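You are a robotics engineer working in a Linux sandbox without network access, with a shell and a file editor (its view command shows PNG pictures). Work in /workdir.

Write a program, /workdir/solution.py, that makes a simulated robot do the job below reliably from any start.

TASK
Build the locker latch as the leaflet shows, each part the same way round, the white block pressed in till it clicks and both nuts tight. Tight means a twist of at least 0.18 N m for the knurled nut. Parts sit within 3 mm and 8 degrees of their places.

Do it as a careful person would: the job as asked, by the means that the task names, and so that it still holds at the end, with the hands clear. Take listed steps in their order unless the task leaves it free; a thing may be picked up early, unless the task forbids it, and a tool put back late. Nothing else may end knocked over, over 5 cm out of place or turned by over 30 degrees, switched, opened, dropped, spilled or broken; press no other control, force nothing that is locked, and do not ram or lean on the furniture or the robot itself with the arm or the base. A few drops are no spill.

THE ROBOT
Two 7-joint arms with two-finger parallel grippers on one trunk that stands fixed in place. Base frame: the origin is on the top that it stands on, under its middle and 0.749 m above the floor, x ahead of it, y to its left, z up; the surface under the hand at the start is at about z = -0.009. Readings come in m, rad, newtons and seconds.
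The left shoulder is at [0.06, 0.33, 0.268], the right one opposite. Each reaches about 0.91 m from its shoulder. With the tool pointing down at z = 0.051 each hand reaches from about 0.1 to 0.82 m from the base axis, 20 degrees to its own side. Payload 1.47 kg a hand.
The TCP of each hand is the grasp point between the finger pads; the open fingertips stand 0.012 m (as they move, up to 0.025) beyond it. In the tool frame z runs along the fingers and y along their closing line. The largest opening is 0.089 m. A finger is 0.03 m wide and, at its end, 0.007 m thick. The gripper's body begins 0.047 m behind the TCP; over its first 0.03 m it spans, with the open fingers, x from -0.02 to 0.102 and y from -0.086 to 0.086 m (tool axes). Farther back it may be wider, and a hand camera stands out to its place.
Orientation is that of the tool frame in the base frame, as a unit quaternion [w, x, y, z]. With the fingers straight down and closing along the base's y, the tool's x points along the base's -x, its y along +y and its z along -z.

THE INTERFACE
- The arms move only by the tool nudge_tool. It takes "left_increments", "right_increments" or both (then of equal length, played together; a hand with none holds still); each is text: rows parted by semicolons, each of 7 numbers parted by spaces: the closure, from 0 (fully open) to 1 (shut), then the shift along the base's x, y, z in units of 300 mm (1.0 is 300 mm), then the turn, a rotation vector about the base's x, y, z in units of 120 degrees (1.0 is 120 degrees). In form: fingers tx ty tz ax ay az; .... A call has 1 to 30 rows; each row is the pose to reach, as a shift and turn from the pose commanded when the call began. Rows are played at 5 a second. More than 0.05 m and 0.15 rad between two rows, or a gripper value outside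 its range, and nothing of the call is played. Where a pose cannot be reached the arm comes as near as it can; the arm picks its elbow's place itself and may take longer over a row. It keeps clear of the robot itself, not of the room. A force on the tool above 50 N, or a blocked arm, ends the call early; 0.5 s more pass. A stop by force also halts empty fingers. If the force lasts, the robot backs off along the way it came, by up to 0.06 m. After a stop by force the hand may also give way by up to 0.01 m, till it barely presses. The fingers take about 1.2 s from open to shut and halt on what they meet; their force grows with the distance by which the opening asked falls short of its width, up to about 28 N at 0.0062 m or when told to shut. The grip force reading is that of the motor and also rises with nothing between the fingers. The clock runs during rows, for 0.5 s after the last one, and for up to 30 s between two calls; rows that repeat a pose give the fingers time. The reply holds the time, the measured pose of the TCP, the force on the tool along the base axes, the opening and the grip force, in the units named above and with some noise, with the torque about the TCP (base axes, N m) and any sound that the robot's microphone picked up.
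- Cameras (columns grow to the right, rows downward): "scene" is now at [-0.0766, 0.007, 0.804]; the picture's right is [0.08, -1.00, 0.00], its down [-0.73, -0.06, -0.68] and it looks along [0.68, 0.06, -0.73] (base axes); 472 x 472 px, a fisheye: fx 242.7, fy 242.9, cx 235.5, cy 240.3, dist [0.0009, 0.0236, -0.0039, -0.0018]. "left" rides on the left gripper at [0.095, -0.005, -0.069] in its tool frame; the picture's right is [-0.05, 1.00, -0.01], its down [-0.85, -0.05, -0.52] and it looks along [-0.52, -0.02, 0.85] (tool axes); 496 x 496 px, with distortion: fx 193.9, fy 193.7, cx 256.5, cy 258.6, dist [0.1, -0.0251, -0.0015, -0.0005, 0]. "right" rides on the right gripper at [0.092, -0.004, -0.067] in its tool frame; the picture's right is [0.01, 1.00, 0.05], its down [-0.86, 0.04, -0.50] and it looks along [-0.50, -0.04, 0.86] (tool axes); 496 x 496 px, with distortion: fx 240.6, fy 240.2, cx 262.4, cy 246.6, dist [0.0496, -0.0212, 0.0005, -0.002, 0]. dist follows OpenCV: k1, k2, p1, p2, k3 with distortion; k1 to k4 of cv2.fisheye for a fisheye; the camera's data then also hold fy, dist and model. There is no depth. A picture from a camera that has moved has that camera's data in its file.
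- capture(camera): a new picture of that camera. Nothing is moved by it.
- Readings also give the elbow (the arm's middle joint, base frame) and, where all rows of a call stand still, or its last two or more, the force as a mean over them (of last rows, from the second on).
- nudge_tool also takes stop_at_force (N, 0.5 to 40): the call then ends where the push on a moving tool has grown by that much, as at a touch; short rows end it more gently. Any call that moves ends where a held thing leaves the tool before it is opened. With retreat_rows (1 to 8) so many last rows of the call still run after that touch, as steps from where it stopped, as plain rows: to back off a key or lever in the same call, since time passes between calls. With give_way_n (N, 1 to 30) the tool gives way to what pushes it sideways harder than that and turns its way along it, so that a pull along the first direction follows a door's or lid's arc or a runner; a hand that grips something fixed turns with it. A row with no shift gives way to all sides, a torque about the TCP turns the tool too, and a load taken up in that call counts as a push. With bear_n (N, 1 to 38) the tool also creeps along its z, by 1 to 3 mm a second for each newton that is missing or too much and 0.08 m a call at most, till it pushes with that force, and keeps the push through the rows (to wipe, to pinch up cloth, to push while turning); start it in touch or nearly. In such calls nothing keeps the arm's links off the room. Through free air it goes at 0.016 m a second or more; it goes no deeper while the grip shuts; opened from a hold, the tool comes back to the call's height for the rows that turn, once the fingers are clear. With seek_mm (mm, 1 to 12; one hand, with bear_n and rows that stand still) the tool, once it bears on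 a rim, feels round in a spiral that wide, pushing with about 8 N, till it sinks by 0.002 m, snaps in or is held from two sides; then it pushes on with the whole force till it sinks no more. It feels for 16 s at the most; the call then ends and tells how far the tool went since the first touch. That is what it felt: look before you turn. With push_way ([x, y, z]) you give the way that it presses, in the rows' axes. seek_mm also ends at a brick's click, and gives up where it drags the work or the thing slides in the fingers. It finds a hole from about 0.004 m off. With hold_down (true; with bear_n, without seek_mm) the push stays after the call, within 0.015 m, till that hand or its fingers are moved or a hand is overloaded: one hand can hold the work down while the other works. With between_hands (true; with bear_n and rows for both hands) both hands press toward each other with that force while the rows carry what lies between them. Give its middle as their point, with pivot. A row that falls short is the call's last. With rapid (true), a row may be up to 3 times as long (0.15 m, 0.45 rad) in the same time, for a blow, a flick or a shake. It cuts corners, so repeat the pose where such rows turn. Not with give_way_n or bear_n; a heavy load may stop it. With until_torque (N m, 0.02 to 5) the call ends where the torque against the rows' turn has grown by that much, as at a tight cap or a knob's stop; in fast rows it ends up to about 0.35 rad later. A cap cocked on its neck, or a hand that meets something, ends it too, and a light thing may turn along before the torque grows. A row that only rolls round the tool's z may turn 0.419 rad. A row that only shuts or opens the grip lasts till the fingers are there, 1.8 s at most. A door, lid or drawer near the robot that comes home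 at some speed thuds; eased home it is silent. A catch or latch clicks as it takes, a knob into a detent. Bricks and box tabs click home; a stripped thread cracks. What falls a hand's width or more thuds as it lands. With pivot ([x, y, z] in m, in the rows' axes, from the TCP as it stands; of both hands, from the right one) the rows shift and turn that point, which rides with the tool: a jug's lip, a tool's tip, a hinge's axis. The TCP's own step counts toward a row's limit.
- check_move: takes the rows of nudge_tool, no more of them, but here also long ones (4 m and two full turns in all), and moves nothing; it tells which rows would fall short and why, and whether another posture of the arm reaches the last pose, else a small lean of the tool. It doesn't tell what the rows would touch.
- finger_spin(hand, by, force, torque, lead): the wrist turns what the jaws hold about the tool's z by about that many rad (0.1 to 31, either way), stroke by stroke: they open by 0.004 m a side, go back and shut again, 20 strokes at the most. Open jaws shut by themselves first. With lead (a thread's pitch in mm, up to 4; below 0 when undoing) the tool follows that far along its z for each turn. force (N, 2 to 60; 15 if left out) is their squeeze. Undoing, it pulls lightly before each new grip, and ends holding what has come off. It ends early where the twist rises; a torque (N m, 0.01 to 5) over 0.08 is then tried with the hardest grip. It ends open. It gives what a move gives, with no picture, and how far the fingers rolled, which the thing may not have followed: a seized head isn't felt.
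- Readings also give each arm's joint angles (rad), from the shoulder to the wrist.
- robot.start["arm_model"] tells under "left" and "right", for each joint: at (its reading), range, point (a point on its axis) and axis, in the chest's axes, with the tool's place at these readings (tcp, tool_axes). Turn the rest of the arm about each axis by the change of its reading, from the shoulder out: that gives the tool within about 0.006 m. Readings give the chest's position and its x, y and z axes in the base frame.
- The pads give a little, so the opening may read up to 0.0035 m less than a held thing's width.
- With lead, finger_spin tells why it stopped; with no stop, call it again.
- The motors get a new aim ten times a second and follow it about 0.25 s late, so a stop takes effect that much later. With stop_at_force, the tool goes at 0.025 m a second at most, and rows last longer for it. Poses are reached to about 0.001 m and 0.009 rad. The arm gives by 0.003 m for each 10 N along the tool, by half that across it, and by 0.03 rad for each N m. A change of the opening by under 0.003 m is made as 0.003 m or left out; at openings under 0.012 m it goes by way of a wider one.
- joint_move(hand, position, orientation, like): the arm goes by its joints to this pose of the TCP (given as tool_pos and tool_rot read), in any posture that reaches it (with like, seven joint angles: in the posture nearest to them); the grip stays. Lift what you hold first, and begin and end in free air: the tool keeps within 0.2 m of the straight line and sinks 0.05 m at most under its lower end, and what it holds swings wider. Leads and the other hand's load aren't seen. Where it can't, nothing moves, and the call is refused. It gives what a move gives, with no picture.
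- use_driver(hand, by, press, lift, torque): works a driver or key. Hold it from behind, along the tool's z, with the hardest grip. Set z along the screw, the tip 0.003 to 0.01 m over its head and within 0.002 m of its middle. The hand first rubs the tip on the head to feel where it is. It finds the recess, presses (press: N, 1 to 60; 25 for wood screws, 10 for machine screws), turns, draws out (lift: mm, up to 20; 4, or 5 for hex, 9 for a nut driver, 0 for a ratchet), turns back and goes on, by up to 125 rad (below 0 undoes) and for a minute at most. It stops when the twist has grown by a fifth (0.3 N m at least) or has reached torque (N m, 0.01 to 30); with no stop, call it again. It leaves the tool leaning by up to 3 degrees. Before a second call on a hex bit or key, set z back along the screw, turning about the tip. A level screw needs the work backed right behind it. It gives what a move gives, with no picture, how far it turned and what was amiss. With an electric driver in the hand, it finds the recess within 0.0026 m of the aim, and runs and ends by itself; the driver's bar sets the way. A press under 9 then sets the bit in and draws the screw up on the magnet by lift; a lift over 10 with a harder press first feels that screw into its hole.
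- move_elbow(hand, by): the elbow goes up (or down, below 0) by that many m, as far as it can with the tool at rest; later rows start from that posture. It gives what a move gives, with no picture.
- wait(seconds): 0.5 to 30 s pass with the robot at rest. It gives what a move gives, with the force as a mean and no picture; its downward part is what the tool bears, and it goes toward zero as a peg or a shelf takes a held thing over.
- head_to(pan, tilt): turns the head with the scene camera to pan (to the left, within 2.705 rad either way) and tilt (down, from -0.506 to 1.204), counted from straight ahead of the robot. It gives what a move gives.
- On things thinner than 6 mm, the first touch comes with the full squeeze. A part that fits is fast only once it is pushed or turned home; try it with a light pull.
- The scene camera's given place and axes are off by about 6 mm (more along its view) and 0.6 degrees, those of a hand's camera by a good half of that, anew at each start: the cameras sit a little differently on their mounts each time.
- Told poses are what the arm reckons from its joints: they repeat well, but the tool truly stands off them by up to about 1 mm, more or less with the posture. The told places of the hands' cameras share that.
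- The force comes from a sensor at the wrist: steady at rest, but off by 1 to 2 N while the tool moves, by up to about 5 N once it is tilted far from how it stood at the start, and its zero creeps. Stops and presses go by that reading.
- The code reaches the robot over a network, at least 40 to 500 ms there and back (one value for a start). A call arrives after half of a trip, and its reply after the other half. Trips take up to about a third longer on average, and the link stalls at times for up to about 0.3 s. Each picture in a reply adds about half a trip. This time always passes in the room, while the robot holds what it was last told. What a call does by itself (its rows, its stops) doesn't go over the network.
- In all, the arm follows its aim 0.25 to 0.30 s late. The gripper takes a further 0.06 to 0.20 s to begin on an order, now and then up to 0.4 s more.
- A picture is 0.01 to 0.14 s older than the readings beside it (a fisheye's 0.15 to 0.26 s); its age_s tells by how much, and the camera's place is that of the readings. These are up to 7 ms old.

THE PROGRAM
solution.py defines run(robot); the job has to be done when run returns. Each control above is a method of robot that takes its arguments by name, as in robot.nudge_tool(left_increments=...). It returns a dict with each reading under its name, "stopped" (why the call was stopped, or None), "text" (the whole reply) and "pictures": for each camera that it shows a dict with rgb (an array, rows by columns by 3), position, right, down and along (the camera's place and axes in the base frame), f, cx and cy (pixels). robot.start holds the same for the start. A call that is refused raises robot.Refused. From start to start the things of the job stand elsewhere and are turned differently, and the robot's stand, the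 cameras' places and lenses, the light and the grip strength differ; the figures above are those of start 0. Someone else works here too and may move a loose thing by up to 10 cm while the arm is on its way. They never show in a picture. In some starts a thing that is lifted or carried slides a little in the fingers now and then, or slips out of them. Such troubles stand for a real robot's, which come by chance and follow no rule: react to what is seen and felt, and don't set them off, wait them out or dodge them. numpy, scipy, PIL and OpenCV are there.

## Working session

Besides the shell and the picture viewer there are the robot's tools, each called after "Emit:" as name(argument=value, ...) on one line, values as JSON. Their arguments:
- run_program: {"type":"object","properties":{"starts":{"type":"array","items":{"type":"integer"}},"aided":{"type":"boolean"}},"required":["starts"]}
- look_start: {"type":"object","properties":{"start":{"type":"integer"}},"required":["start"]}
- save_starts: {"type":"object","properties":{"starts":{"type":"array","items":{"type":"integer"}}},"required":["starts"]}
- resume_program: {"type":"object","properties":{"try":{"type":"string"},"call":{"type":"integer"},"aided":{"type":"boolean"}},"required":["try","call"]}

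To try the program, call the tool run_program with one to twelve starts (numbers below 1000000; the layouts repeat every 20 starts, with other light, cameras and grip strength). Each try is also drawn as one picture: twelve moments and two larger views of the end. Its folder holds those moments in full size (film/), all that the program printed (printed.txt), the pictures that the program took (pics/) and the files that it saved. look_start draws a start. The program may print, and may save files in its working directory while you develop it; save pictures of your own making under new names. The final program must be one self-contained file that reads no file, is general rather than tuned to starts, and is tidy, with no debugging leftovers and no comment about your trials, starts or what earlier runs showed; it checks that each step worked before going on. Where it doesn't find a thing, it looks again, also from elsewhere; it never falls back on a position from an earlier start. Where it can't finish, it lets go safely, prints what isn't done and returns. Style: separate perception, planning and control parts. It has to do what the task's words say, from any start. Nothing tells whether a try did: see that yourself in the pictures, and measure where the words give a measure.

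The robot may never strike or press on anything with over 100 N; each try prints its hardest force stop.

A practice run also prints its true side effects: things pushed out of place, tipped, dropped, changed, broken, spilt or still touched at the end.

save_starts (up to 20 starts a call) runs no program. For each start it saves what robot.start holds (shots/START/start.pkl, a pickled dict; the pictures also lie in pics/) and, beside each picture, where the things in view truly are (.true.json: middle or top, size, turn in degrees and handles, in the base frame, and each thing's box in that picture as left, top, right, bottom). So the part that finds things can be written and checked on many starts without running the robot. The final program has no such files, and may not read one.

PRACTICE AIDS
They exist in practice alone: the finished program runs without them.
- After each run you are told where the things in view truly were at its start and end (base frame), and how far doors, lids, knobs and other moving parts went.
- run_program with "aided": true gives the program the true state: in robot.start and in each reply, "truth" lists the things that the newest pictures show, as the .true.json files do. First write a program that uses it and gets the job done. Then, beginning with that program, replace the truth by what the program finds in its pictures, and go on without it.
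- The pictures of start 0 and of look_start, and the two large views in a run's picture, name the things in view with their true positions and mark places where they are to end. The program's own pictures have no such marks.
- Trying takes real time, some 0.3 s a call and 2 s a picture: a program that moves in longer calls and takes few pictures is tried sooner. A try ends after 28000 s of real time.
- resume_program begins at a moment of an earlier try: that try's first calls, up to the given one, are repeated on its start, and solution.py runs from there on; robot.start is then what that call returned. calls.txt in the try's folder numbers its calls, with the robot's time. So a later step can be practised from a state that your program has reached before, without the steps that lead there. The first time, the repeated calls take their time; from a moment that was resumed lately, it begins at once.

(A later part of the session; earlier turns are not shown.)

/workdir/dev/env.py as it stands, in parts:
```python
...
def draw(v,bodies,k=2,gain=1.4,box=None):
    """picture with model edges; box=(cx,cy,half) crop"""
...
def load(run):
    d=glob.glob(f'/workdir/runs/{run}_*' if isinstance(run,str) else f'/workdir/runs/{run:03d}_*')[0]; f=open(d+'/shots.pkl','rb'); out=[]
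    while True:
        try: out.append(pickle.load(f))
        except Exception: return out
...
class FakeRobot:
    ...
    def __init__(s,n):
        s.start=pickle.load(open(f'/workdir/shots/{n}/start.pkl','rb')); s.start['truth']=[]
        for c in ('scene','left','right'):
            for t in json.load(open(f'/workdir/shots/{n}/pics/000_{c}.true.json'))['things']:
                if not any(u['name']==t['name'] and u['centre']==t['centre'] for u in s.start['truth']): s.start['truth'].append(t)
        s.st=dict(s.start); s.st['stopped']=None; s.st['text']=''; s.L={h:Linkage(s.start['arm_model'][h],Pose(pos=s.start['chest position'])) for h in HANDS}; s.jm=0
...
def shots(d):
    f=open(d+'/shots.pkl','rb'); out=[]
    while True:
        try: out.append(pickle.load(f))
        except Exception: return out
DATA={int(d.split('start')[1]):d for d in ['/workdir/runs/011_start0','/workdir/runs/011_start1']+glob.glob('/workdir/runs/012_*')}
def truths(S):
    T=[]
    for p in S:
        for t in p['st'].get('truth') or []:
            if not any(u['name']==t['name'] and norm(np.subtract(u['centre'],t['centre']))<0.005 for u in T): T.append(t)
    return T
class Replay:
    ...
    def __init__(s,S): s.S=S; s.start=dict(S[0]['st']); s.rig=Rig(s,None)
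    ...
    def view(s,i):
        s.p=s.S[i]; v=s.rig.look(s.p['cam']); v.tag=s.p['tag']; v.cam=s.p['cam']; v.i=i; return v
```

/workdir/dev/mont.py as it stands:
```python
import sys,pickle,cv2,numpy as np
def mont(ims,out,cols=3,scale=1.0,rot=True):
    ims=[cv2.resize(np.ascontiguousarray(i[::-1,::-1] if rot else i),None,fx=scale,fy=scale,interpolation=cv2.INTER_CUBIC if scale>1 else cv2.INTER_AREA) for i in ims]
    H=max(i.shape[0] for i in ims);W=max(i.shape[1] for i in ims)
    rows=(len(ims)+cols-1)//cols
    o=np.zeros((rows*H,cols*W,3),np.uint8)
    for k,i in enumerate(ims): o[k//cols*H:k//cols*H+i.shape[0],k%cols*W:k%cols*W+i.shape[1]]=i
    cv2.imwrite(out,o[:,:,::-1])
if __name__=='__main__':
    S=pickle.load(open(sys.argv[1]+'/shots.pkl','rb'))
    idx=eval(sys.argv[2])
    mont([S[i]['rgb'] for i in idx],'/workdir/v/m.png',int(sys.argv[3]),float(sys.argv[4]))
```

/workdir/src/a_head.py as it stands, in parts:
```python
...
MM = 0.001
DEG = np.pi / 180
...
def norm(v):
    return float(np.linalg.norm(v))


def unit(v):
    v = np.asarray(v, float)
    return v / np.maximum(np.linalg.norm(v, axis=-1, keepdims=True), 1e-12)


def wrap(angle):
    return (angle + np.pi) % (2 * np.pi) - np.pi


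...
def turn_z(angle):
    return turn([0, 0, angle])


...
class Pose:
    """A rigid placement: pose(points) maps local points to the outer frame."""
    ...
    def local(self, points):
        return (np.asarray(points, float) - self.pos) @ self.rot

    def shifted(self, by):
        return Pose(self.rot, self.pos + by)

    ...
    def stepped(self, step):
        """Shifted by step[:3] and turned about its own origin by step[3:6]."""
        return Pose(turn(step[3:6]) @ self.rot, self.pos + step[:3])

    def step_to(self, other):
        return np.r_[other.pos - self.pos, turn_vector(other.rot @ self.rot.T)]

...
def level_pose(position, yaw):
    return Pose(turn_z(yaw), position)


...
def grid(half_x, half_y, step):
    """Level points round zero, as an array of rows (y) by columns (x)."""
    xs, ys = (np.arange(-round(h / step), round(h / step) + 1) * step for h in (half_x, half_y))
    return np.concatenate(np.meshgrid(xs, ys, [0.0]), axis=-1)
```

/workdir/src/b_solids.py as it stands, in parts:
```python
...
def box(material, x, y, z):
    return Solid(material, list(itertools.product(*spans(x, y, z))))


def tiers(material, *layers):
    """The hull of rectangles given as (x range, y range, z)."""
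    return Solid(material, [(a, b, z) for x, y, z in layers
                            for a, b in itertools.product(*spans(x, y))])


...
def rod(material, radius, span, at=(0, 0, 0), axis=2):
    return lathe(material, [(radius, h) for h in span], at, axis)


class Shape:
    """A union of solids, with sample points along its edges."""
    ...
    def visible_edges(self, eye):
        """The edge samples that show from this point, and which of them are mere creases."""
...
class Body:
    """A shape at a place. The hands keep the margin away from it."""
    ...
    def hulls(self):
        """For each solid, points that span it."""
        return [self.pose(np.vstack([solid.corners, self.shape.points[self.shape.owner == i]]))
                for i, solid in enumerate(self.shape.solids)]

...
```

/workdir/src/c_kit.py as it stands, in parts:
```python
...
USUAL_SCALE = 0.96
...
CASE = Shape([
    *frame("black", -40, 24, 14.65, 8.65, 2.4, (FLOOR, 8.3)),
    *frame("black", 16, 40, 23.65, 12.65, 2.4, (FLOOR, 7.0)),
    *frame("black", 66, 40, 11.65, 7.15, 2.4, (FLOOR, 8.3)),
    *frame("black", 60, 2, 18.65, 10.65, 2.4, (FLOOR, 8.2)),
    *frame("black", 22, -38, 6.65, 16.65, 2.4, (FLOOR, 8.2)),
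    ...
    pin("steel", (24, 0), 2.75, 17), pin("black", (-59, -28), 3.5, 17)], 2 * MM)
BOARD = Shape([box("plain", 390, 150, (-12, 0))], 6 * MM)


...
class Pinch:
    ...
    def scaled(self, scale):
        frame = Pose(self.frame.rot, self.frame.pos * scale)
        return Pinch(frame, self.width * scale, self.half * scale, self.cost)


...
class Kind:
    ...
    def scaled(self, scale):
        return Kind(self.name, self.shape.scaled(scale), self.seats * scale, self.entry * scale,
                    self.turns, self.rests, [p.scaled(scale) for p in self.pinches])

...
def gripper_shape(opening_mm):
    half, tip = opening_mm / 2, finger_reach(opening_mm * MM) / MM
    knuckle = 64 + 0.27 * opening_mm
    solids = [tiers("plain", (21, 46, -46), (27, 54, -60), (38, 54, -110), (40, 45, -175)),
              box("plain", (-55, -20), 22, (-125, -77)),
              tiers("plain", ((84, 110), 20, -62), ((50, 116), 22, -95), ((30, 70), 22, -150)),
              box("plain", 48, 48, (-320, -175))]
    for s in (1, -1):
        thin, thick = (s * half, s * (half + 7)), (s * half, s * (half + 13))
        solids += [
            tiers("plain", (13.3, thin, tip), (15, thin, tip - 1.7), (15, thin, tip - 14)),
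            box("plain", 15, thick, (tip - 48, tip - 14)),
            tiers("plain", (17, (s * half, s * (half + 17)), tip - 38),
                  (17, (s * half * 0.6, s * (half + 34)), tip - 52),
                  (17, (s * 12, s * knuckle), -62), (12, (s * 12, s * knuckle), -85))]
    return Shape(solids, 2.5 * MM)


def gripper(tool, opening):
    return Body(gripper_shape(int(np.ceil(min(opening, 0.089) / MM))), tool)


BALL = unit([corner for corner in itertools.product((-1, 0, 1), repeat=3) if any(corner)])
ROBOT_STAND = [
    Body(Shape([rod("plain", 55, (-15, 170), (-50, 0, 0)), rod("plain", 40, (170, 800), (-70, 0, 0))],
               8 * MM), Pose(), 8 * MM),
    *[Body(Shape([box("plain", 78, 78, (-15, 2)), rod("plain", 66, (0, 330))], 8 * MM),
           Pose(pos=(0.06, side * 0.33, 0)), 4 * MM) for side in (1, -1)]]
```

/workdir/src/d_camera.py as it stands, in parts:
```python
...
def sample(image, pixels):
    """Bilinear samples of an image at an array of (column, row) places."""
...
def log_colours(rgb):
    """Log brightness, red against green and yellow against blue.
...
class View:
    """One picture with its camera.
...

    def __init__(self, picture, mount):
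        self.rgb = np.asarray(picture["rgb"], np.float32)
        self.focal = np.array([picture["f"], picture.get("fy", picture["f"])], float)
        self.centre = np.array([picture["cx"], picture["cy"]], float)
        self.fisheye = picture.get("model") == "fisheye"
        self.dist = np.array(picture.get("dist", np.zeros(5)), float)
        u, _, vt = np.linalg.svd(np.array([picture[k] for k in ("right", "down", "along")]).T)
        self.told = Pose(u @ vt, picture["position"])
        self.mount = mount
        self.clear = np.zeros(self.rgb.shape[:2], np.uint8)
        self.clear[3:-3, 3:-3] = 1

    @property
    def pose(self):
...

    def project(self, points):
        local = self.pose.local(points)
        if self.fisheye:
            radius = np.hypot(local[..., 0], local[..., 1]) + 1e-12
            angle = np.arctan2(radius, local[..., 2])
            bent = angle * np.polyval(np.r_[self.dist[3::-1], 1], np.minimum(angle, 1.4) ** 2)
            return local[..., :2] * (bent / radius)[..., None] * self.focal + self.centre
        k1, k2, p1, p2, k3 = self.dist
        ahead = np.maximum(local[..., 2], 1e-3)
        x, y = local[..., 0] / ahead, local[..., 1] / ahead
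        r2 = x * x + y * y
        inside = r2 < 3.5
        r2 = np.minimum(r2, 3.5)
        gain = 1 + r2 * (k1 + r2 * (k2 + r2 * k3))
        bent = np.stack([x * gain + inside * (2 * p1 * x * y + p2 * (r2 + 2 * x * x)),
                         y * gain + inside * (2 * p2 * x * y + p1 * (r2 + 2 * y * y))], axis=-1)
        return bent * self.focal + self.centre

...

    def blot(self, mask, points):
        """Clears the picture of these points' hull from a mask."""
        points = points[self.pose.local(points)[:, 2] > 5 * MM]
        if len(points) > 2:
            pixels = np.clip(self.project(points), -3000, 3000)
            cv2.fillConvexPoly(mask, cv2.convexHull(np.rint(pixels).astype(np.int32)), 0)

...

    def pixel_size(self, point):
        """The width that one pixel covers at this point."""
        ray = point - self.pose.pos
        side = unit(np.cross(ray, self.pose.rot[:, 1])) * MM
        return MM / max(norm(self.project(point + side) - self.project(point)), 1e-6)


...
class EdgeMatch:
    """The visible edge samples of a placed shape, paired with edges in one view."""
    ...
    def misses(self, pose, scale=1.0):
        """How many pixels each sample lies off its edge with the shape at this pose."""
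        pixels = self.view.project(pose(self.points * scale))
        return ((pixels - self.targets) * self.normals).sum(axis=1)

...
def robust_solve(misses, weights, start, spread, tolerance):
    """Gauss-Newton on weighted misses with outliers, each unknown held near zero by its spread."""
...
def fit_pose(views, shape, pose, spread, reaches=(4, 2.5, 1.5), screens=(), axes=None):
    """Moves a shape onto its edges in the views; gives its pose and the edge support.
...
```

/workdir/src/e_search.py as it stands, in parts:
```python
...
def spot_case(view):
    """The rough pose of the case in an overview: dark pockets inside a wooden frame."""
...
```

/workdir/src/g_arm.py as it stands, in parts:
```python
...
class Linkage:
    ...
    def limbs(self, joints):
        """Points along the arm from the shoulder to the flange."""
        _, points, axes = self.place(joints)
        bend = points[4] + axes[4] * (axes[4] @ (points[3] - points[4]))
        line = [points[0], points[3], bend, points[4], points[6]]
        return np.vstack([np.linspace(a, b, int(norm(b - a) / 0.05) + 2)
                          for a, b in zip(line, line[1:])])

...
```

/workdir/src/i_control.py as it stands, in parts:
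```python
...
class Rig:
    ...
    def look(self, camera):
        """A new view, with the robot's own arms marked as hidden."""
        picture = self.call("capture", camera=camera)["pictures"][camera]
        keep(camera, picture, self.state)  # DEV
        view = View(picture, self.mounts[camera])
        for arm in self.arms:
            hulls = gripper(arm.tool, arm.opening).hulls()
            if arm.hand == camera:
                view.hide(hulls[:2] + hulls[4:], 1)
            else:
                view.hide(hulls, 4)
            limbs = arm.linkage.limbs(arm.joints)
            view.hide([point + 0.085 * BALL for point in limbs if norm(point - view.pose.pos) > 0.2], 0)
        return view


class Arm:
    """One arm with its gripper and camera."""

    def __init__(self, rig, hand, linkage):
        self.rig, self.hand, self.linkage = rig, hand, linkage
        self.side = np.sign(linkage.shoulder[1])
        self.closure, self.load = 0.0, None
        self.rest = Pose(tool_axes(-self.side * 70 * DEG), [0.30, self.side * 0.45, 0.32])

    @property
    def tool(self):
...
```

View /workdir/v/m.png

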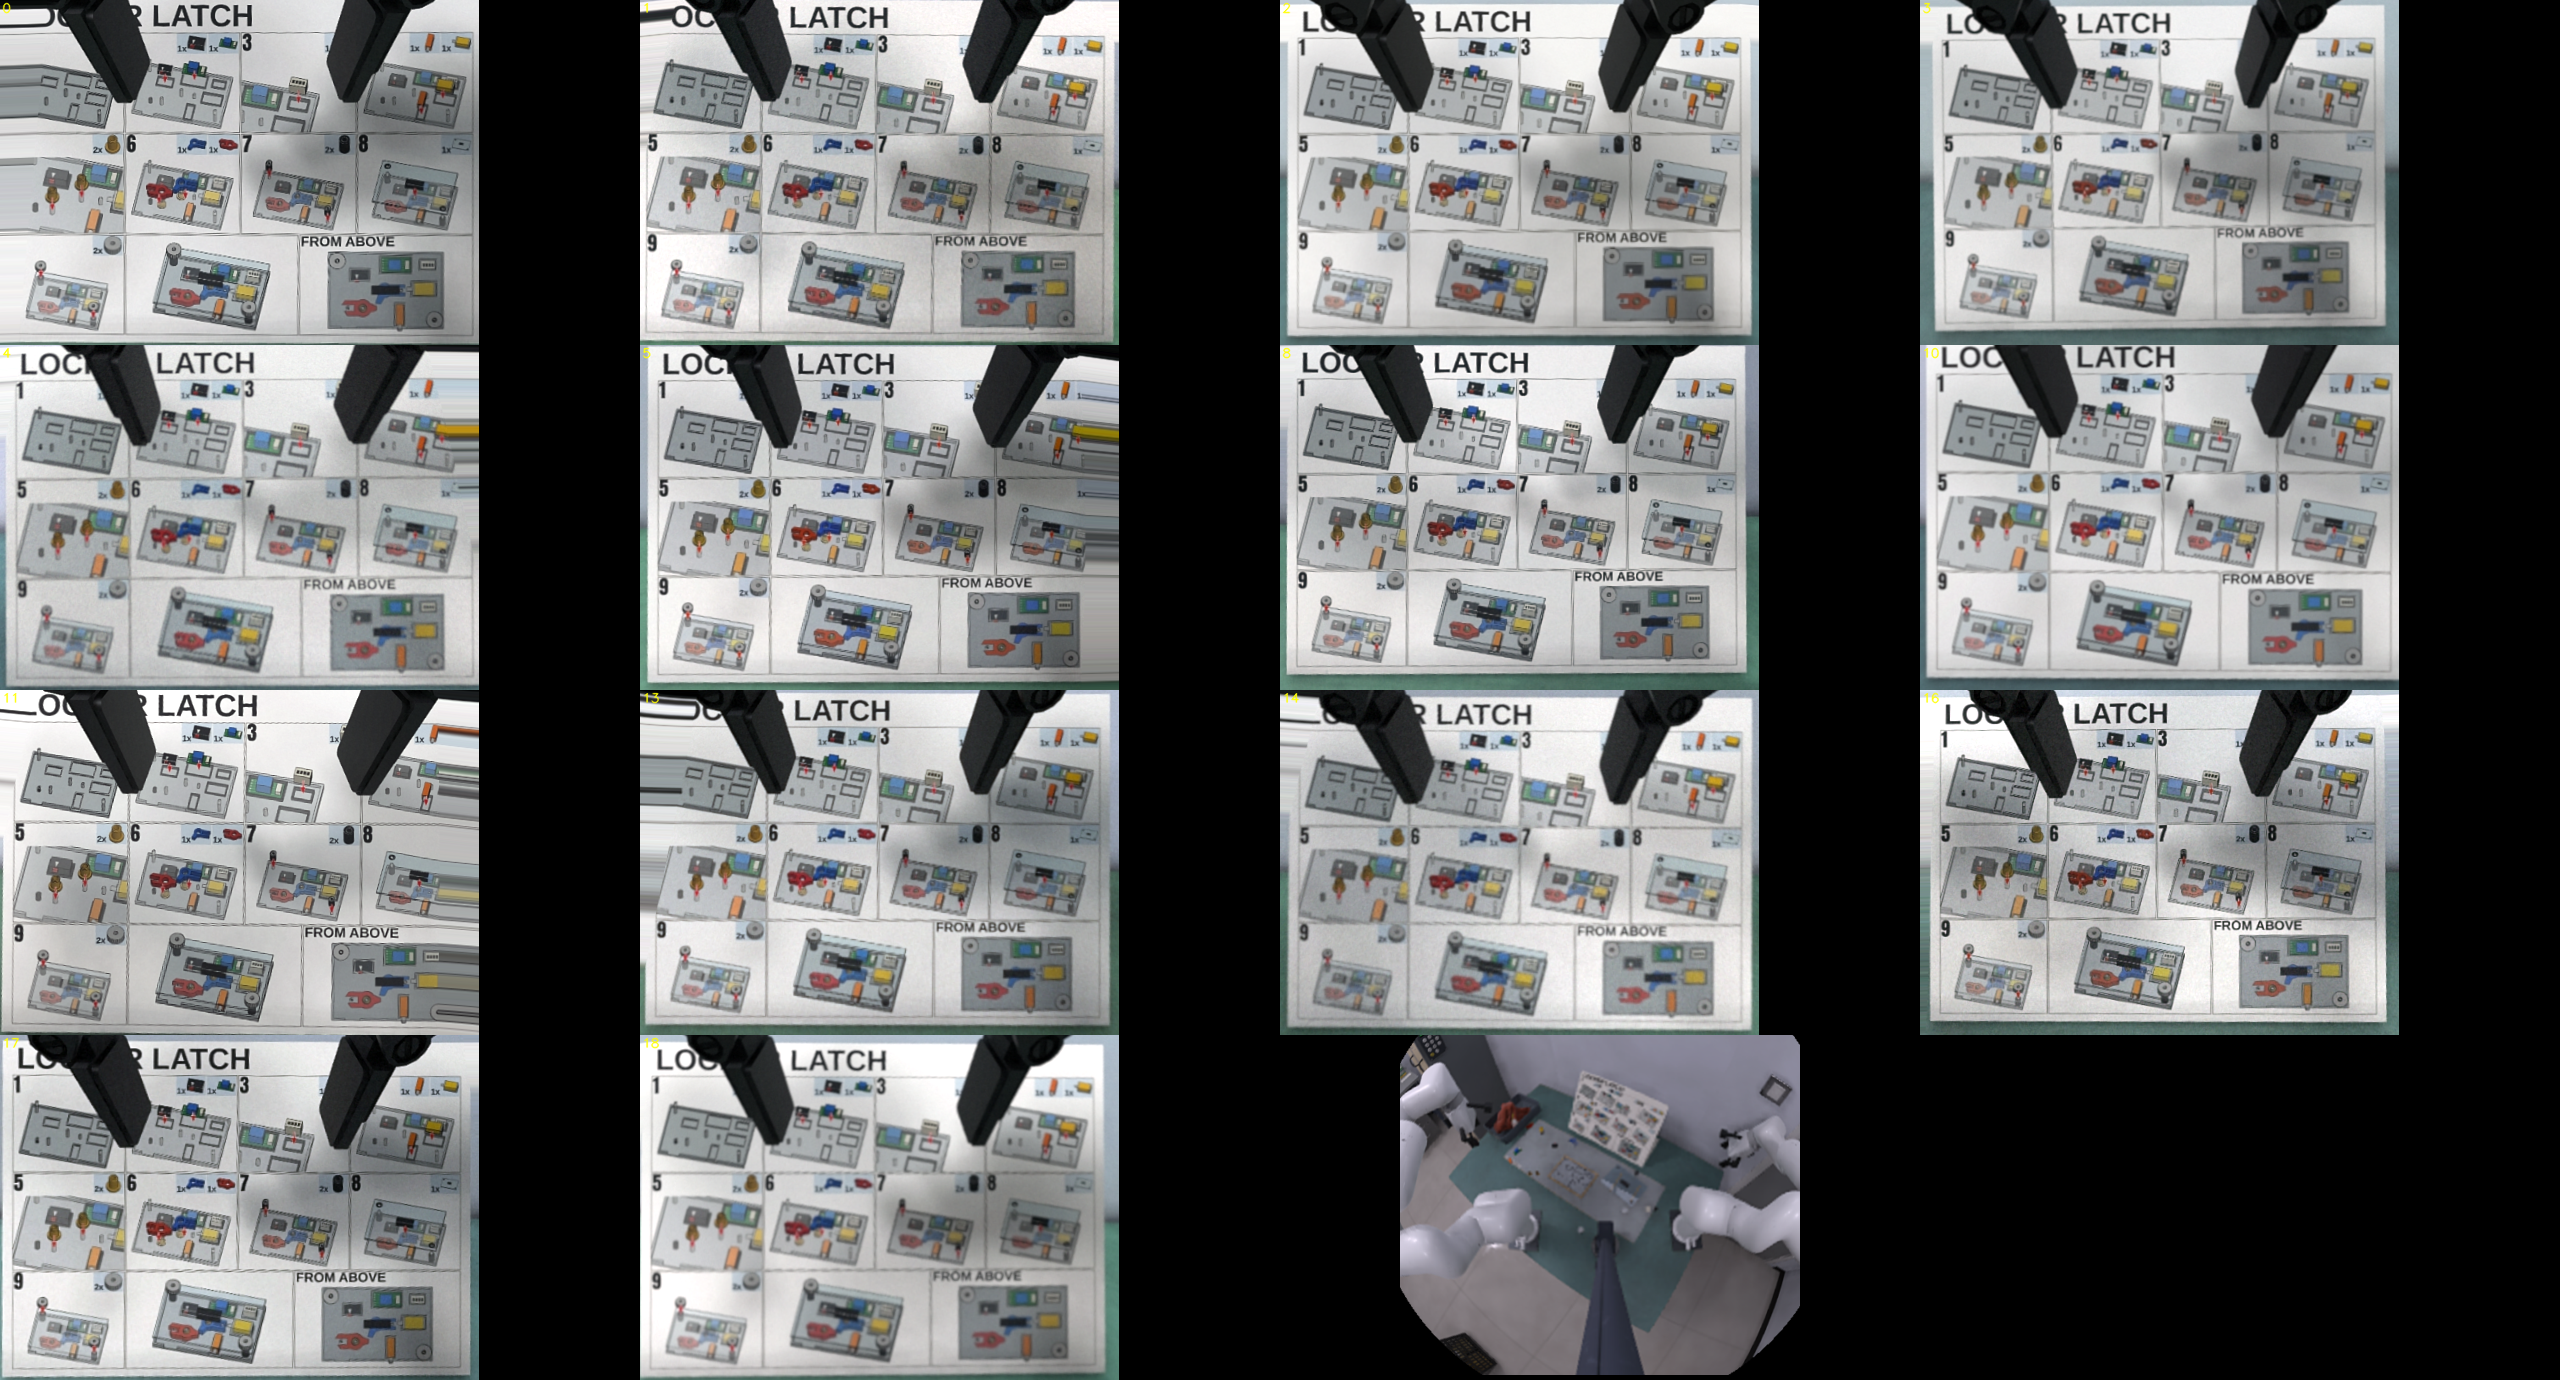

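```bash
cd /workdir
python3 - <<'E'
s=open('src/d_camera.py').read()
s=s.replace('''        self.clear[3:-3, 3:-3] = 1
''','''        self.clear[3:-3, 3:-3] = 1
        self.grains = {}
''')
s=s.replace('''    def project(self, points):''','''    def grain(self, blur):
        """The edges at this blur as double-angle vectors, each as long as the edge is sure."""
        if blur not in self.grains:
            colours = log_colours(cv2.GaussianBlur(self.rgb, (0, 0), blur) + 12) * np.float32([1, 0.7, 0.8])
            gx, gy = (cv2.Sobel(colours, -1, *order, scale=blur / 8) for order in ((1, 0), (0, 1)))
            double = np.dstack([(gx * gx - gy * gy).sum(axis=2), (2 * gx * gy).sum(axis=2)])
            power = np.linalg.norm(double, axis=2)
            noise = 12 * np.median(power[self.clear > 0]) + 0.012 ** 2
            self.grains[blur] = np.float16(double * (self.clear / (power + noise))[..., None])
        return np.float32(self.grains[blur])

    def project(self, points):''',1)
s=s.replace("self.grains[blur] = np.float16(double * (self.clear / (power + noise))[..., None])\n        return np.float32(self.grains[blur])","self.grains[blur] = double * (self.clear / (power + noise))[..., None]\n        return self.grains[blur]")
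open('src/d_camera.py','w').write(s)
s=open('src/e_search.py').read()
s+='''

def sweep_edges(view, shape, pose, shifts, step):
    """For each shift of a shape, how well its edges lie along the view's, from -1 to 1."""
    index, crease = shape.visible_edges(pose.local(view.pose.pos))
    index = index[~crease]
    index = index[::len(index) // 150 + 1]
    world = pose(shape.points[index])
    along = unit(view.project(world + shape.tangents[index] @ pose.rot.T * MM) - view.project(world))
    double = np.c_[along[:, 1] ** 2 - along[:, 0] ** 2, -2 * along[:, 0] * along[:, 1]]
    blur = 1 if step < 2.5 * view.pixel_size(pose(shape.middle)) else 2
    grain = sample(view.grain(blur), view.project(world + shifts[:, None]))
    return np.average((grain * double).sum(axis=2), axis=1, weights=shape.lengths[index])


def search_edges(views, shape, pose, half, yaws, step):
    """The level shift and turn of a pose that puts a shape best on the edges in the views."""
    shifts = grid(*half, step).reshape(-1, 3) @ turn_z(pose.yaw).T
    best = -np.inf, pose
    for yaw in yaws:
        turned = Pose(turn_z(yaw) @ pose.rot, pose.pos)
        scores = sum(sweep_edges(view, shape, turned, shifts, step) for view in views)
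        if scores.max() > best[0]:
            best = scores.max(), turned.shifted(shifts[scores.argmax()])
    return best[1]


def case_in_view(view, rough):
    """The case's pose as one view alone tells it, or None."""
    pose = search_edges([view], USUAL_CASE, rough, (0.03, 0.03), np.arange(-4, 5, 2) * DEG, 2.5 * MM)
    pose, support = fit_pose([view], USUAL_CASE, pose, [0.01] * 3 + [0.01, 0.01, 0.04], (8, 6, 4, 3, 2, 1.5))
    note("   case in view", pose.pos * 1000, pose.yaw / DEG, support)  # DEV
    return pose if support > 0.35 else None


def calibrate(sightings):
    """Finds the kit's scale and the case's pose, and sets the mounts of the cameras.

    Each sighting is a view with the case's pose in it. A view may stand a
    little off its told place, as the arms do.
    """
    views, poses = zip(*sightings)
    mounts = list({id(view.mount): view.mount for view in views}.values())
    middle = level_pose(np.median([pose.pos for pose in poses], axis=0), poses[0].yaw)
    spread = np.r_[0.05, [0.02] * 3, 0, 0, 0.05, ([0.005] * 3 + [0.008] * 3) * len(mounts),
                   [0.12 * MM] * 3 * len(views)]

    def apply(unknowns):
        for mount, values in zip(mounts, unknowns[7:7 + 6 * len(mounts)].reshape(-1, 6)):
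            mount[:] = values
        case = middle.stepped(unknowns[1:7])
        return [case.shifted(by) for by in unknowns[7 + 6 * len(mounts):].reshape(-1, 3)]

    unknowns, shape = np.zeros(len(spread)), USUAL_CASE
    for tolerances in ((30, 5, 1.5), (1.2,), (0.9,)):
        matches = [EdgeMatch(view, shape, pose, 2) for view, pose in zip(views, poses)]
        size = USUAL_SCALE + unknowns[0]
        for tolerance in tolerances:
            unknowns = robust_solve(
                lambda u: np.concatenate([match.misses(pose, (USUAL_SCALE + u[0]) / size)
                                          for match, pose in zip(matches, apply(u))]),
                np.concatenate([match.weights for match in matches]), unknowns, spread, tolerance)
        poses, shape = apply(unknowns), CASE.scaled(USUAL_SCALE + unknowns[0])
    note("calibrated", USUAL_SCALE + unknowns[0], np.ravel(mounts) * 1000, "jitter", unknowns[7 + 6 * len(mounts):].reshape(-1, 3).std(0) * 1000)  # DEV
    return USUAL_SCALE + unknowns[0], middle.stepped(unknowns[1:7])
'''
open('src/e_search.py','w').write(s)
s=open('src/c_kit.py').read()
s=s.replace('BOARD = Shape(','USUAL_CASE = CASE.scaled(USUAL_SCALE)\nBOARD = Shape(')
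open('src/c_kit.py','w').write(s)
E
cat > dev/t_cal.py <<'E'
exec(open('/workdir/dev/env.py').read())
sup=[]
def note(*a):
    if 'case in' in a[0]: sup.append(a[-1])
    else: print('  ',*a[2:])
CAL={}
for n in sorted(DATA):
    S=shots(DATA[n]); R=Replay(S); t=time.time(); V=[R.view(i) for i in range(len(S)) if S[i]['tag'] in('head','calib')]; sup.clear()
    rough=spot_case(V[0]); sg=[(v,p) for v in V[1:] for p in [case_in_view(v,rough)] if p]
    k,P=calibrate(sg); T={t['name']:t for t in truths(S)}; C=T['latch case']
    print(n,len(sg),'sup %.2f %.2f'%(min(sup),max(sup)),'scale err %.4f'%(k-T['latch kit board']['size'][0]/.78),(P.pos-[*C['centre'][:2],C['foot_top_z'][0]])*1000,round(P.yaw/DEG-C['yaw'],1),round(time.time()-t),len(truths(S)))
    CAL[n]=(k,P.rot,P.pos,R.rig.mounts)
pickle.dump(CAL,open('/workdir/dev/cal.pkl','wb'))
E
python3 dev/t_cal.py
```

```text
Traceback (most recent call last):
  File "/workdir/dev/t_cal.py", line 9, in <module>
    rough=spot_case(V[0]); sg=[(v,p) for v in V[1:] for p in [case_in_view(v,rough)] if p]
                                                              ~~~~~~~~~~~~^^^^^^^^^
  File "/workdir/src/e_search.py", line 56, in case_in_view
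    pose, support = fit_pose([view], USUAL_CASE, pose, [0.01] * 3 + [0.01, 0.01, 0.04], (8, 6, 4, 3, 2, 1.5))
                    ~~~~~~~~^^^^^^^^^^^^^^^^^^^^^^^^^^^^^^^^^^^^^^^^^^^^^^^^^^^^^^^^^^^^^^^^^^^^^^^^^^^^^^^^^
  File "/workdir/src/d_camera.py", line 211, in fit_pose
    pivot = Pose(axes, pose(shape.middle * scale))
                                           ^^^^^
NameError: name 'scale' is not defined. Did you mean: 'shape'?
```

```bash
cd /workdir; sed -i 's/pose(shape.middle \* scale)/pose(shape.middle)/' src/d_camera.py; python3 dev/t_cal.py
```

```text
   [ 4.19  0.47 -0.3   7.69 -3.01  2.43  1.51  0.29  8.29 -0.56 -1.6   5.92] jitter [0.38 0.33 0.1 ]
0 12 sup 0.71 0.89 scale err -0.0123 [0.34 0.1  0.46] -0.6 5 19
   [-0.27  1.26  1.93  6.13  3.15  6.23 -2.23 -0.45  6.79 -1.16 -4.02 -1.49] jitter [0.38 0.29 0.13]
1 12 sup 0.74 0.87 scale err -0.0190 [-0.64  0.19  0.18] 0.4 5 19
   [ 2.19  1.47  5.87  7.17  4.22 -1.74 -1.18 -0.06  3.02 -1.23  2.69  0.7 ] jitter [0.21 0.14 0.07]
2 12 sup 0.77 0.91 scale err -0.0265 [-0.41  0.7   0.1 ] 0.2 5 19
   [ 2.66  1.35  5.03  0.85 -0.82  5.19  0.35 -0.77 -1.03  4.5  -0.41  6.37] jitter [0.19 0.13 0.08]
3 12 sup 0.74 0.89 scale err -0.0373 [-0.01 -0.35  0.63] -0.6 6 19
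   [ 0.54  4.03  2.17 -3.63  6.12 -4.03  1.74 -0.35  3.44 -0.63  1.14  6.42] jitter [0.23 0.14 0.09]
4 12 sup 0.73 0.86 scale err -0.0061 [-0.51 -0.82  0.64] -0.1 6 19
   [ 0.05 -1.45  1.96  0.76 -2.97 -7.74  1.25 -0.77  3.18 -3.01  4.75 -2.13] jitter [0.14 0.22 0.1 ]
5 12 sup 0.70 0.88 scale err -0.0120 [ 0.97 -0.35  0.35] -0.4 6 19
   [ 2.2   0.42  7.27  2.49  2.27  5.8  -3.25 -4.8  -3.85  0.    3.21 -2.06] jitter [0.2  0.14 0.13]
8 12 sup 0.49 0.90 scale err -0.0045 [-0.11  0.17  0.59] -0.3 5 19
   [ 4.01  3.03 -1.88 -6.86 -5.01 -0.18  2.75 -3.99  5.09  0.    1.71  1.51] jitter [0.1  0.11 0.12]
10 12 sup 0.58 0.87 scale err -0.0093 [ 0.42 -0.42  0.62] 0.4 5 19
   [ 0.78 -1.26  6.49 -2.09 -5.68 -2.72  1.82 -0.96 13.1  -2.28  2.38 -4.25] jitter [0.31 0.16 0.12]
11 12 sup 0.69 0.88 scale err -0.0375 [-0.02  0.29 -0.29] -0.2 6 19
   [ 4.15  2.89  8.85  6.08  3.88  2.89 -0.09 -1.41  1.71 -2.76 -4.7  -1.31] jitter [0.24 0.24 0.15]
13 12 sup 0.64 0.87 scale err -0.0248 [-0.2  -0.26  1.09] 0.3 5 19
   [ 3.71 -1.09  9.45 -4.88 -3.33  1.52  1.17  1.64  0.6  -3.11 -1.52 -1.7 ] jitter [0.21 0.16 0.09]
14 12 sup 0.57 0.87 scale err -0.0183 [0.49 0.15 0.78] -0.4 5 19
   [ 1.12 -2.3   6.19 -1.86  6.37 -3.99 -3.26 -2.57  4.26 -5.04  5.42 -1.45] jitter [0.21 0.39 0.08]
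16 12 sup 0.72 0.88 scale err -0.0554 [-0.01  0.19  0.51] 0.4 5 19
   [ 3.83 -0.38 12.44  0.99  2.2   6.3  -2.    2.26  9.21  2.35  1.01 -4.74] jitter [0.16 0.49 0.14]
17 12 sup 0.65 0.88 scale err -0.0594 [0.34 0.21 0.55] 0.4 5 19
   [ 0.53 -0.3   4.14  6.02 -5.14  0.09 -2.22  2.19  5.15 -5.44 -8.45 -0.91] jitter [0.11 0.3  0.12]
18 12 sup 0.67 0.86 scale err -0.0466 [-0.14  0.71  0.98] 0.4 5 19
```

```bash
cd /workdir; sed -i "s/in('head','calib')\]/in('head','calib','survey')]/; s/for v in V\[1:\] for p/for v in V[1:] if norm(v.pose.pos-rough.pos)<0.34 and v.sees(v.project(rough(CASE.corners))).mean()>0.5 for p/" dev/t_cal.py; python3 dev/t_cal.py
```

```text
   [ 3.7   0.53 -2.28  8.01 -0.5  -2.16  1.17  0.35  6.5  -0.49 -0.26  1.19] jitter [0.35 0.3  0.11]
0 16 sup 0.71 0.89 scale err -0.0027 [0.42 0.1  0.38] -0.3 8 19
   [-0.37  1.51 -1.5   6.37  2.91  7.7  -2.15 -0.78  3.43 -2.29 -4.77  0.45] jitter [0.35 0.27 0.11]
1 17 sup 0.71 0.87 scale err -0.0013 [-0.54  0.12  0.19] 0.4 8 19
   [ 2.6   1.52  0.72  3.23  2.47 -4.26 -1.2  -0.32 -2.24 -2.02  2.52 -1.13] jitter [0.22 0.14 0.08]
2 18 sup 0.75 0.91 scale err 0.0005 [-0.58  0.68  0.08] 0.3 8 19
   [ 2.56  2.29 -2.01  0.95 -0.18  3.44  0.   -0.34 -8.46  4.28  0.53  4.48] jitter [0.2  0.12 0.09]
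3 16 sup 0.74 0.89 scale err -0.0002 [-0.07 -0.46  0.63] -0.5 8 19
   [ 0.25  3.93  1.11 -4.43  8.02 -4.8   1.6  -0.51  2.37 -1.85  2.44  5.28] jitter [0.21 0.17 0.08]
4 17 sup 0.70 0.86 scale err -0.0006 [-0.6  -0.85  0.74] 0.0 8 19
   [-0.31 -1.62 -0.17 -0.28 -0.95 -8.6   1.24 -0.75  1.19 -3.88  5.71 -2.6 ] jitter [0.13 0.22 0.11]
5 17 sup 0.70 0.88 scale err -0.0020 [ 0.88 -0.31  0.46] -0.3 8 19
   [ 2.23  0.34  6.67  1.83  1.91  6.07 -3.34 -5.12 -4.59 -2.2   3.93 -1.28] jitter [0.21 0.14 0.13]
8 17 sup 0.49 0.90 scale err -0.0011 [-0.19  0.11  0.62] -0.3 8 19
   [ 4.12  2.97 -3.52 -7.36 -4.56 -0.52  2.72 -3.85  3.54  0.21  2.16  1.08] jitter [0.08 0.11 0.1 ]
10 17 sup 0.58 0.87 scale err -0.0011 [ 0.41 -0.44  0.6 ] 0.4 8 19
   [ 1.5  -1.7  -0.83 -2.83 -7.11 -2.86  2.13 -0.54  6.27 -2.84  2.78 -3.88] jitter [0.33 0.17 0.12]
11 17 sup 0.67 0.89 scale err 0.0005 [-0.24  0.18 -0.17] -0.2 8 19
   [ 4.51  2.41  5.03  4.25  2.35  5.24 -0.19 -1.35 -2.39 -1.12 -5.62  0.63] jitter [0.22 0.21 0.15]
13 17 sup 0.64 0.87 scale err -0.0036 [-0.37 -0.41  1.02] 0.1 8 19
   [ 3.82 -0.81  6.1  -5.52 -3.67  1.48  1.13  1.66 -2.87 -3.41 -1.65 -1.3 ] jitter [0.21 0.15 0.09]
14 17 sup 0.57 0.87 scale err -0.0014 [0.54 0.08 0.96] -0.4 8 19
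   [ 1.01 -2.04 -5.37 -3.86  4.04  1.83 -2.92 -1.47 -6.99 -5.29  3.11  4.5 ] jitter [0.24 0.37 0.1 ]
16 15 sup 0.72 0.88 scale err 0.0003 [ 0.06 -0.18  0.86] 0.0 7 19
   [ 3.24  0.48  1.71  1.09 -0.05  4.93 -1.62  3.37 -1.59  2.4   1.49 -4.65] jitter [0.16 0.46 0.13]
17 16 sup 0.65 0.88 scale err -0.0034 [-0.42  0.03  0.76] 0.4 7 19
   [ 0.42  0.1  -5.02  5.55 -6.2   3.53 -2.39  2.34 -3.79 -5.28 -9.89  2.65] jitter [0.14 0.27 0.11]
18 17 sup 0.67 0.86 scale err -0.0012 [-0.55  0.57  1.26] 0.2 8 19
```

```bash
cd /workdir
python3 - <<'E'
s=open('src/d_camera.py').read()
s=s.replace('''        self.clear = np.zeros(self.rgb.shape[:2], np.uint8)
        self.clear[3:-3, 3:-3] = 1
        self.grains = {}
''','''        self.robot_hulls, self.grains = robot_hulls, {}
''')
s=s.replace("def __init__(self, picture, mount):","def __init__(self, picture, mount, robot_hulls=()):")
a=s.index("    def blot("); b=s.index("    def pixel_size")
s=s[:a]+'''    def outside(self, hulls):
        """A mask of the pixels that none of these convex hulls covers."""
        mask = np.ones(self.rgb.shape[:2], np.uint8)
        for points in hulls:
            points = points[self.pose.local(points)[:, 2] > 5 * MM]
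            if len(points) > 2:
                pixels = np.clip(self.project(points), -3000, 3000)
                cv2.fillConvexPoly(mask, cv2.convexHull(np.rint(pixels).astype(np.int32)), 0)
        return cv2.erode(mask, np.ones((3, 3), np.uint8))

    @cached_property
    def clear(self):
        return np.pad(self.outside(self.robot_hulls)[3:-3, 3:-3], 3)

    def recalibrated(self):
        """Drops what was worked out with an earlier mount."""
        self.__dict__.pop("clear", None)
        self.grains.clear()

'''+s[b:]
open('src/d_camera.py','w').write(s)
s=open('src/i_control.py').read()
a=s.index("        view = View(picture"); b=s.index("\n\nclass Arm")
s=s[:a]+'''        hulls = [hull for body in ROBOT_STAND for hull in body.hulls()]
        for arm in self.arms:
            own = gripper(arm.tool, arm.opening).hulls()
            hulls += own[2:] if arm.hand == camera else own
            hulls += [point + 0.085 * BALL for point in arm.linkage.limbs(arm.joints)
                      if norm(point - picture["position"]) > 0.25]
        return View(picture, self.mounts[camera], hulls)
'''+s[b:]
open('src/i_control.py','w').write(s)
s=open('src/c_kit.py').read()
a=s.index('    solids = [tiers("plain", (21'); b=s.index("    for s in (1, -1):\n        thin")
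s=s[:a]+'''    camera = tiers("plain", ((84, 110), 20, -62), ((50, 116), 22, -95), ((30, 70), 22, -150))
    wrist = box("plain", 48, 48, (-320, -175))
    solids = [camera, wrist, box("plain", (-55, -20), 22, (-125, -77)),
              tiers("plain", (21, 46, -46), (27, 54, -60), (38, 54, -110), (40, 45, -175))]
'''+s[b:]
s=s.replace('rod("plain", 40, (170, 800), (-70, 0, 0))','rod("plain", 40, (170, 600), (-70, 0, 0))')
s=s.replace('''BOARD = Shape([box("plain", 390, 150, (-12, 0))], 6 * MM)
''','''BOARD = Shape([box("plain", 390, (-115, 185), (-12, 0))], 6 * MM)
SHEET = Shape([tiers("plain", (210, (0, 3), 3), (210, (149, 152), 261))], 6 * MM)
EASEL = Shape([tiers("plain", (210, (-3, 193), 0), (210, (149, 160), 266))], 6 * MM)
BASKET = Shape([tiers("plain", (77, 136, 0), (88, 147, 64))], 6 * MM)
FULL_BASKET = Shape([tiers("plain", (77, 136, 0), (88, 147, 66), (50, 100, 115))], 6 * MM)
TABLE = Shape([box("plain", 1500, 1500, (-50, 0))], 1.0)
WALL = Shape([box("plain", 1500, (190, 900), (0, 1500))], 1.0)
''')
open('src/c_kit.py','w').write(s)
E
cat >> dev/env.py <<'E'
def calibrated(n):
    S=shots(DATA[n]); R=Replay(S); k,rot,pos,M=pickle.load(open('/workdir/dev/cal.pkl','rb'))[n]
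    for c in M: R.rig.mounts[c][:]=M[c]
    return [R.view(i) for i in range(len(S)) if S[i]['tag']!='leaflet'],k,Pose(rot,pos),truths(S)
E
cat > /tmp/t.py <<'E'
exec(open('/workdir/dev/env.py').read())
ims=[]
for n in sorted(DATA):
    V,k,P,T=calibrated(n); T={t['name']:t for t in T}; t=time.time(); head=V[0]
    B=BOARD.scaled(k); bp,s0=fit_pose(V[1:],B,P,[.002,.002,.001,0,0,.01],(3,2))
    rough=spot_case(head); z=-12*MM*k
    def err(p,name,off): 
        X=T[name]; Q=level_pose([*X['centre'][:2],X['foot_top_z'][0]],X['yaw']*DEG); return np.r_[(Q.local(p.pos)-off)*1000,wrap(p.yaw-Q.yaw)/DEG].round(1)
    L0=search_edges([head],SHEET,rough@Pose(pos=(0,.2,z)),(.2,.06),np.arange(-8,9,2)*DEG,6*MM)
    K0=search_edges([head],BASKET,rough@Pose(pos=(-.5,.09,z)),(.06,.12),np.arange(-8,9,2)*DEG,6*MM)
    L=L0.shifted(P.pos-rough.pos); K=K0.shifted(P.pos-rough.pos)
    L=search_edges(V[1:],SHEET,L,(.02,.02),np.arange(-2,3)*DEG,4*MM); K=search_edges(V[1:],BASKET,K,(.02,.02),np.arange(-2,3)*DEG,4*MM)
    L,s1=fit_pose(V[1:],SHEET,L,[.01,.01,0,0,0,.02],(3,2)); K,s2=fit_pose(V[1:],BASKET,K,[.01,.01,0.003,0,0,.02],(4,3,2))
    print(n,P.step_to(bp)[[0,1,2,5]]*1000,round(s0,2),err(L0,'leaflet',[0,-.0965,0]),err(L,'leaflet',[0,-.0965,0]),round(s1,2),err(K0,'returns basket',0),err(K,'returns basket',0),round(s2,2),round(T['returns basket']['size'][0]*500-88),round(time.time()-t,1))
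    if n in (0,10,16,13):
        for i in (0,7,11): ims.append(draw(V[i],[Body(B,bp),Body(SHEET,L),Body(FULL_BASKET,K),*ROBOT_STAND],1,1.3))
mont(ims,'/workdir/v/m.png',6,0.8,False)
E
python3 /tmp/t.py
```

```text
0 [-0.14 -0.68 -0.57 -1.06] 0.77 [-0.9 -5.6  1.6  1. ] [-0.3  1.4 -0.  -0.3] 0.65 [ 14.8 -19.6   1.6  -3. ] [21.9  6.2  1.4 -4.2] 0.33 0 2.2
1 [ 0.08  0.55 -0.39 -1.19] 0.71 [-6.  -5.7  1.7 -1. ] [-0.6  0.7  0.9 -0.4] 0.7 [ 12.3 -17.1   1.7   8. ] [9.2 2.4 0.4 6. ] 0.3 -4 2.2
2 [ 0.06  0.22 -0.62 -0.13] 0.81 [-2.9  2.   0.5  1. ] [ 0.4  1.5 -0.4  0.1] 0.66 [9.7 7.1 0.5 3. ] [ -5.  -12.8   2.    1.2] 0.39 -4 2.3
3 [ 0.02  0.13 -0.72 -0.12] 0.81 [-1.5  1.6  1.4  1. ] [0.4 1.1 0.  0.2] 0.61 [30.5 -8.9  1.4  7. ] [19.9  4.1 -0.9  4.7] 0.17 1 2.3
4 [-0.03  0.11 -0.63  0.18] 0.76 [ 3.7  8.1  0.5 -0. ] [ 1.5  0.2  0.2 -0. ] 0.63 [-8.5 14.9  0.5 -0. ] [ 7.   2.4 -1.5  0. ] 0.51 9 2.3
5 [ 0.01 -0.04 -0.57  0.7 ] 0.84 [ 6.3 13.3 -3.3  3. ] [0.1 2.1 0.1 0.4] 0.59 [ 1.1  6.  -3.3 -3. ] [ 5.2  5.1 -0.1 -2.9] 0.24 0 2.3
8 [-0.27  0.09 -0.71 -0.07] 0.76 [-11.3  14.1  -4.5  -1. ] [0.2 0.4 0.1 0.5] 0.61 [-4.3  4.7 -4.5  1. ] [ 0.9 -2.9 -0.7  1.4] 0.31 -2 2.3
10 [ 0.24  0.07 -0.56 -0.02] 0.88 [-2.8  4.   1.8  0. ] [-1.8  1.7  0.4 -0.3] 0.6 [-0.2 -0.3  1.8  0. ] [15.8  8.1 -0.5 -1.5] 0.34 8 2.1
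11 [-0.19  0.84 -0.7   1.22] 0.75 [-6.4  8.1  1.3 -1. ] [-0.1  0.5  0.1  0.1] 0.61 [-4.8 10.1  1.3  1. ] [-4.7 -4.1 -2.4 -0.1] 0.54 -1 2.2
13 [-0.09 -0.3  -0.65 -0.3 ] 0.79 [-13.7  12.8   2.3  -1. ] [-0.9  0.3  1.4 -0.4] 0.67 [17.1  5.5  2.3 -0. ] [15.6  3.7  2.6  0. ] 0.29 6 2.2
14 [ 0.03 -0.3  -0.64 -0.31] 0.81 [-7.  -3.7 -3.2 -2. ] [-0.7  1.6  0.8 -0.3] 0.7 [-11.5  13.8  -3.2  -2. ] [ 7.7  4.1 -1.4 -0.3] 0.36 8 2.3
16 [ 0.08  0.99 -0.65  0.74] 0.74 [-4.9 -1.4 -2.1  2. ] [-0.   0.7  0.8 -0.2] 0.49 [ 20.3 -11.4  -2.1  -3. ] [ 9.9  5.7  2.4 -1.4] 0.26 -5 2.2
17 [-0.08 -0.28 -0.75 -0.53] 0.78 [-6.6 15.8 -0.3  1. ] [-0.9 -0.5  1.4  0.4] 0.71 [19.4  2.3 -0.3  7. ] [29.8 -6.5  3.2  9.8] 0.21 5 2.2
18 [-0.06 -0.18 -0.69  0.63] 0.86 [  2.  -11.7  -2.5   0. ] [-1.7  1.   0.8  0. ] 0.62 [-10.5  18.8  -2.5   2. ] [ 9.6 -1.3  0.3  0.9] 0.32 -1 2.2
```

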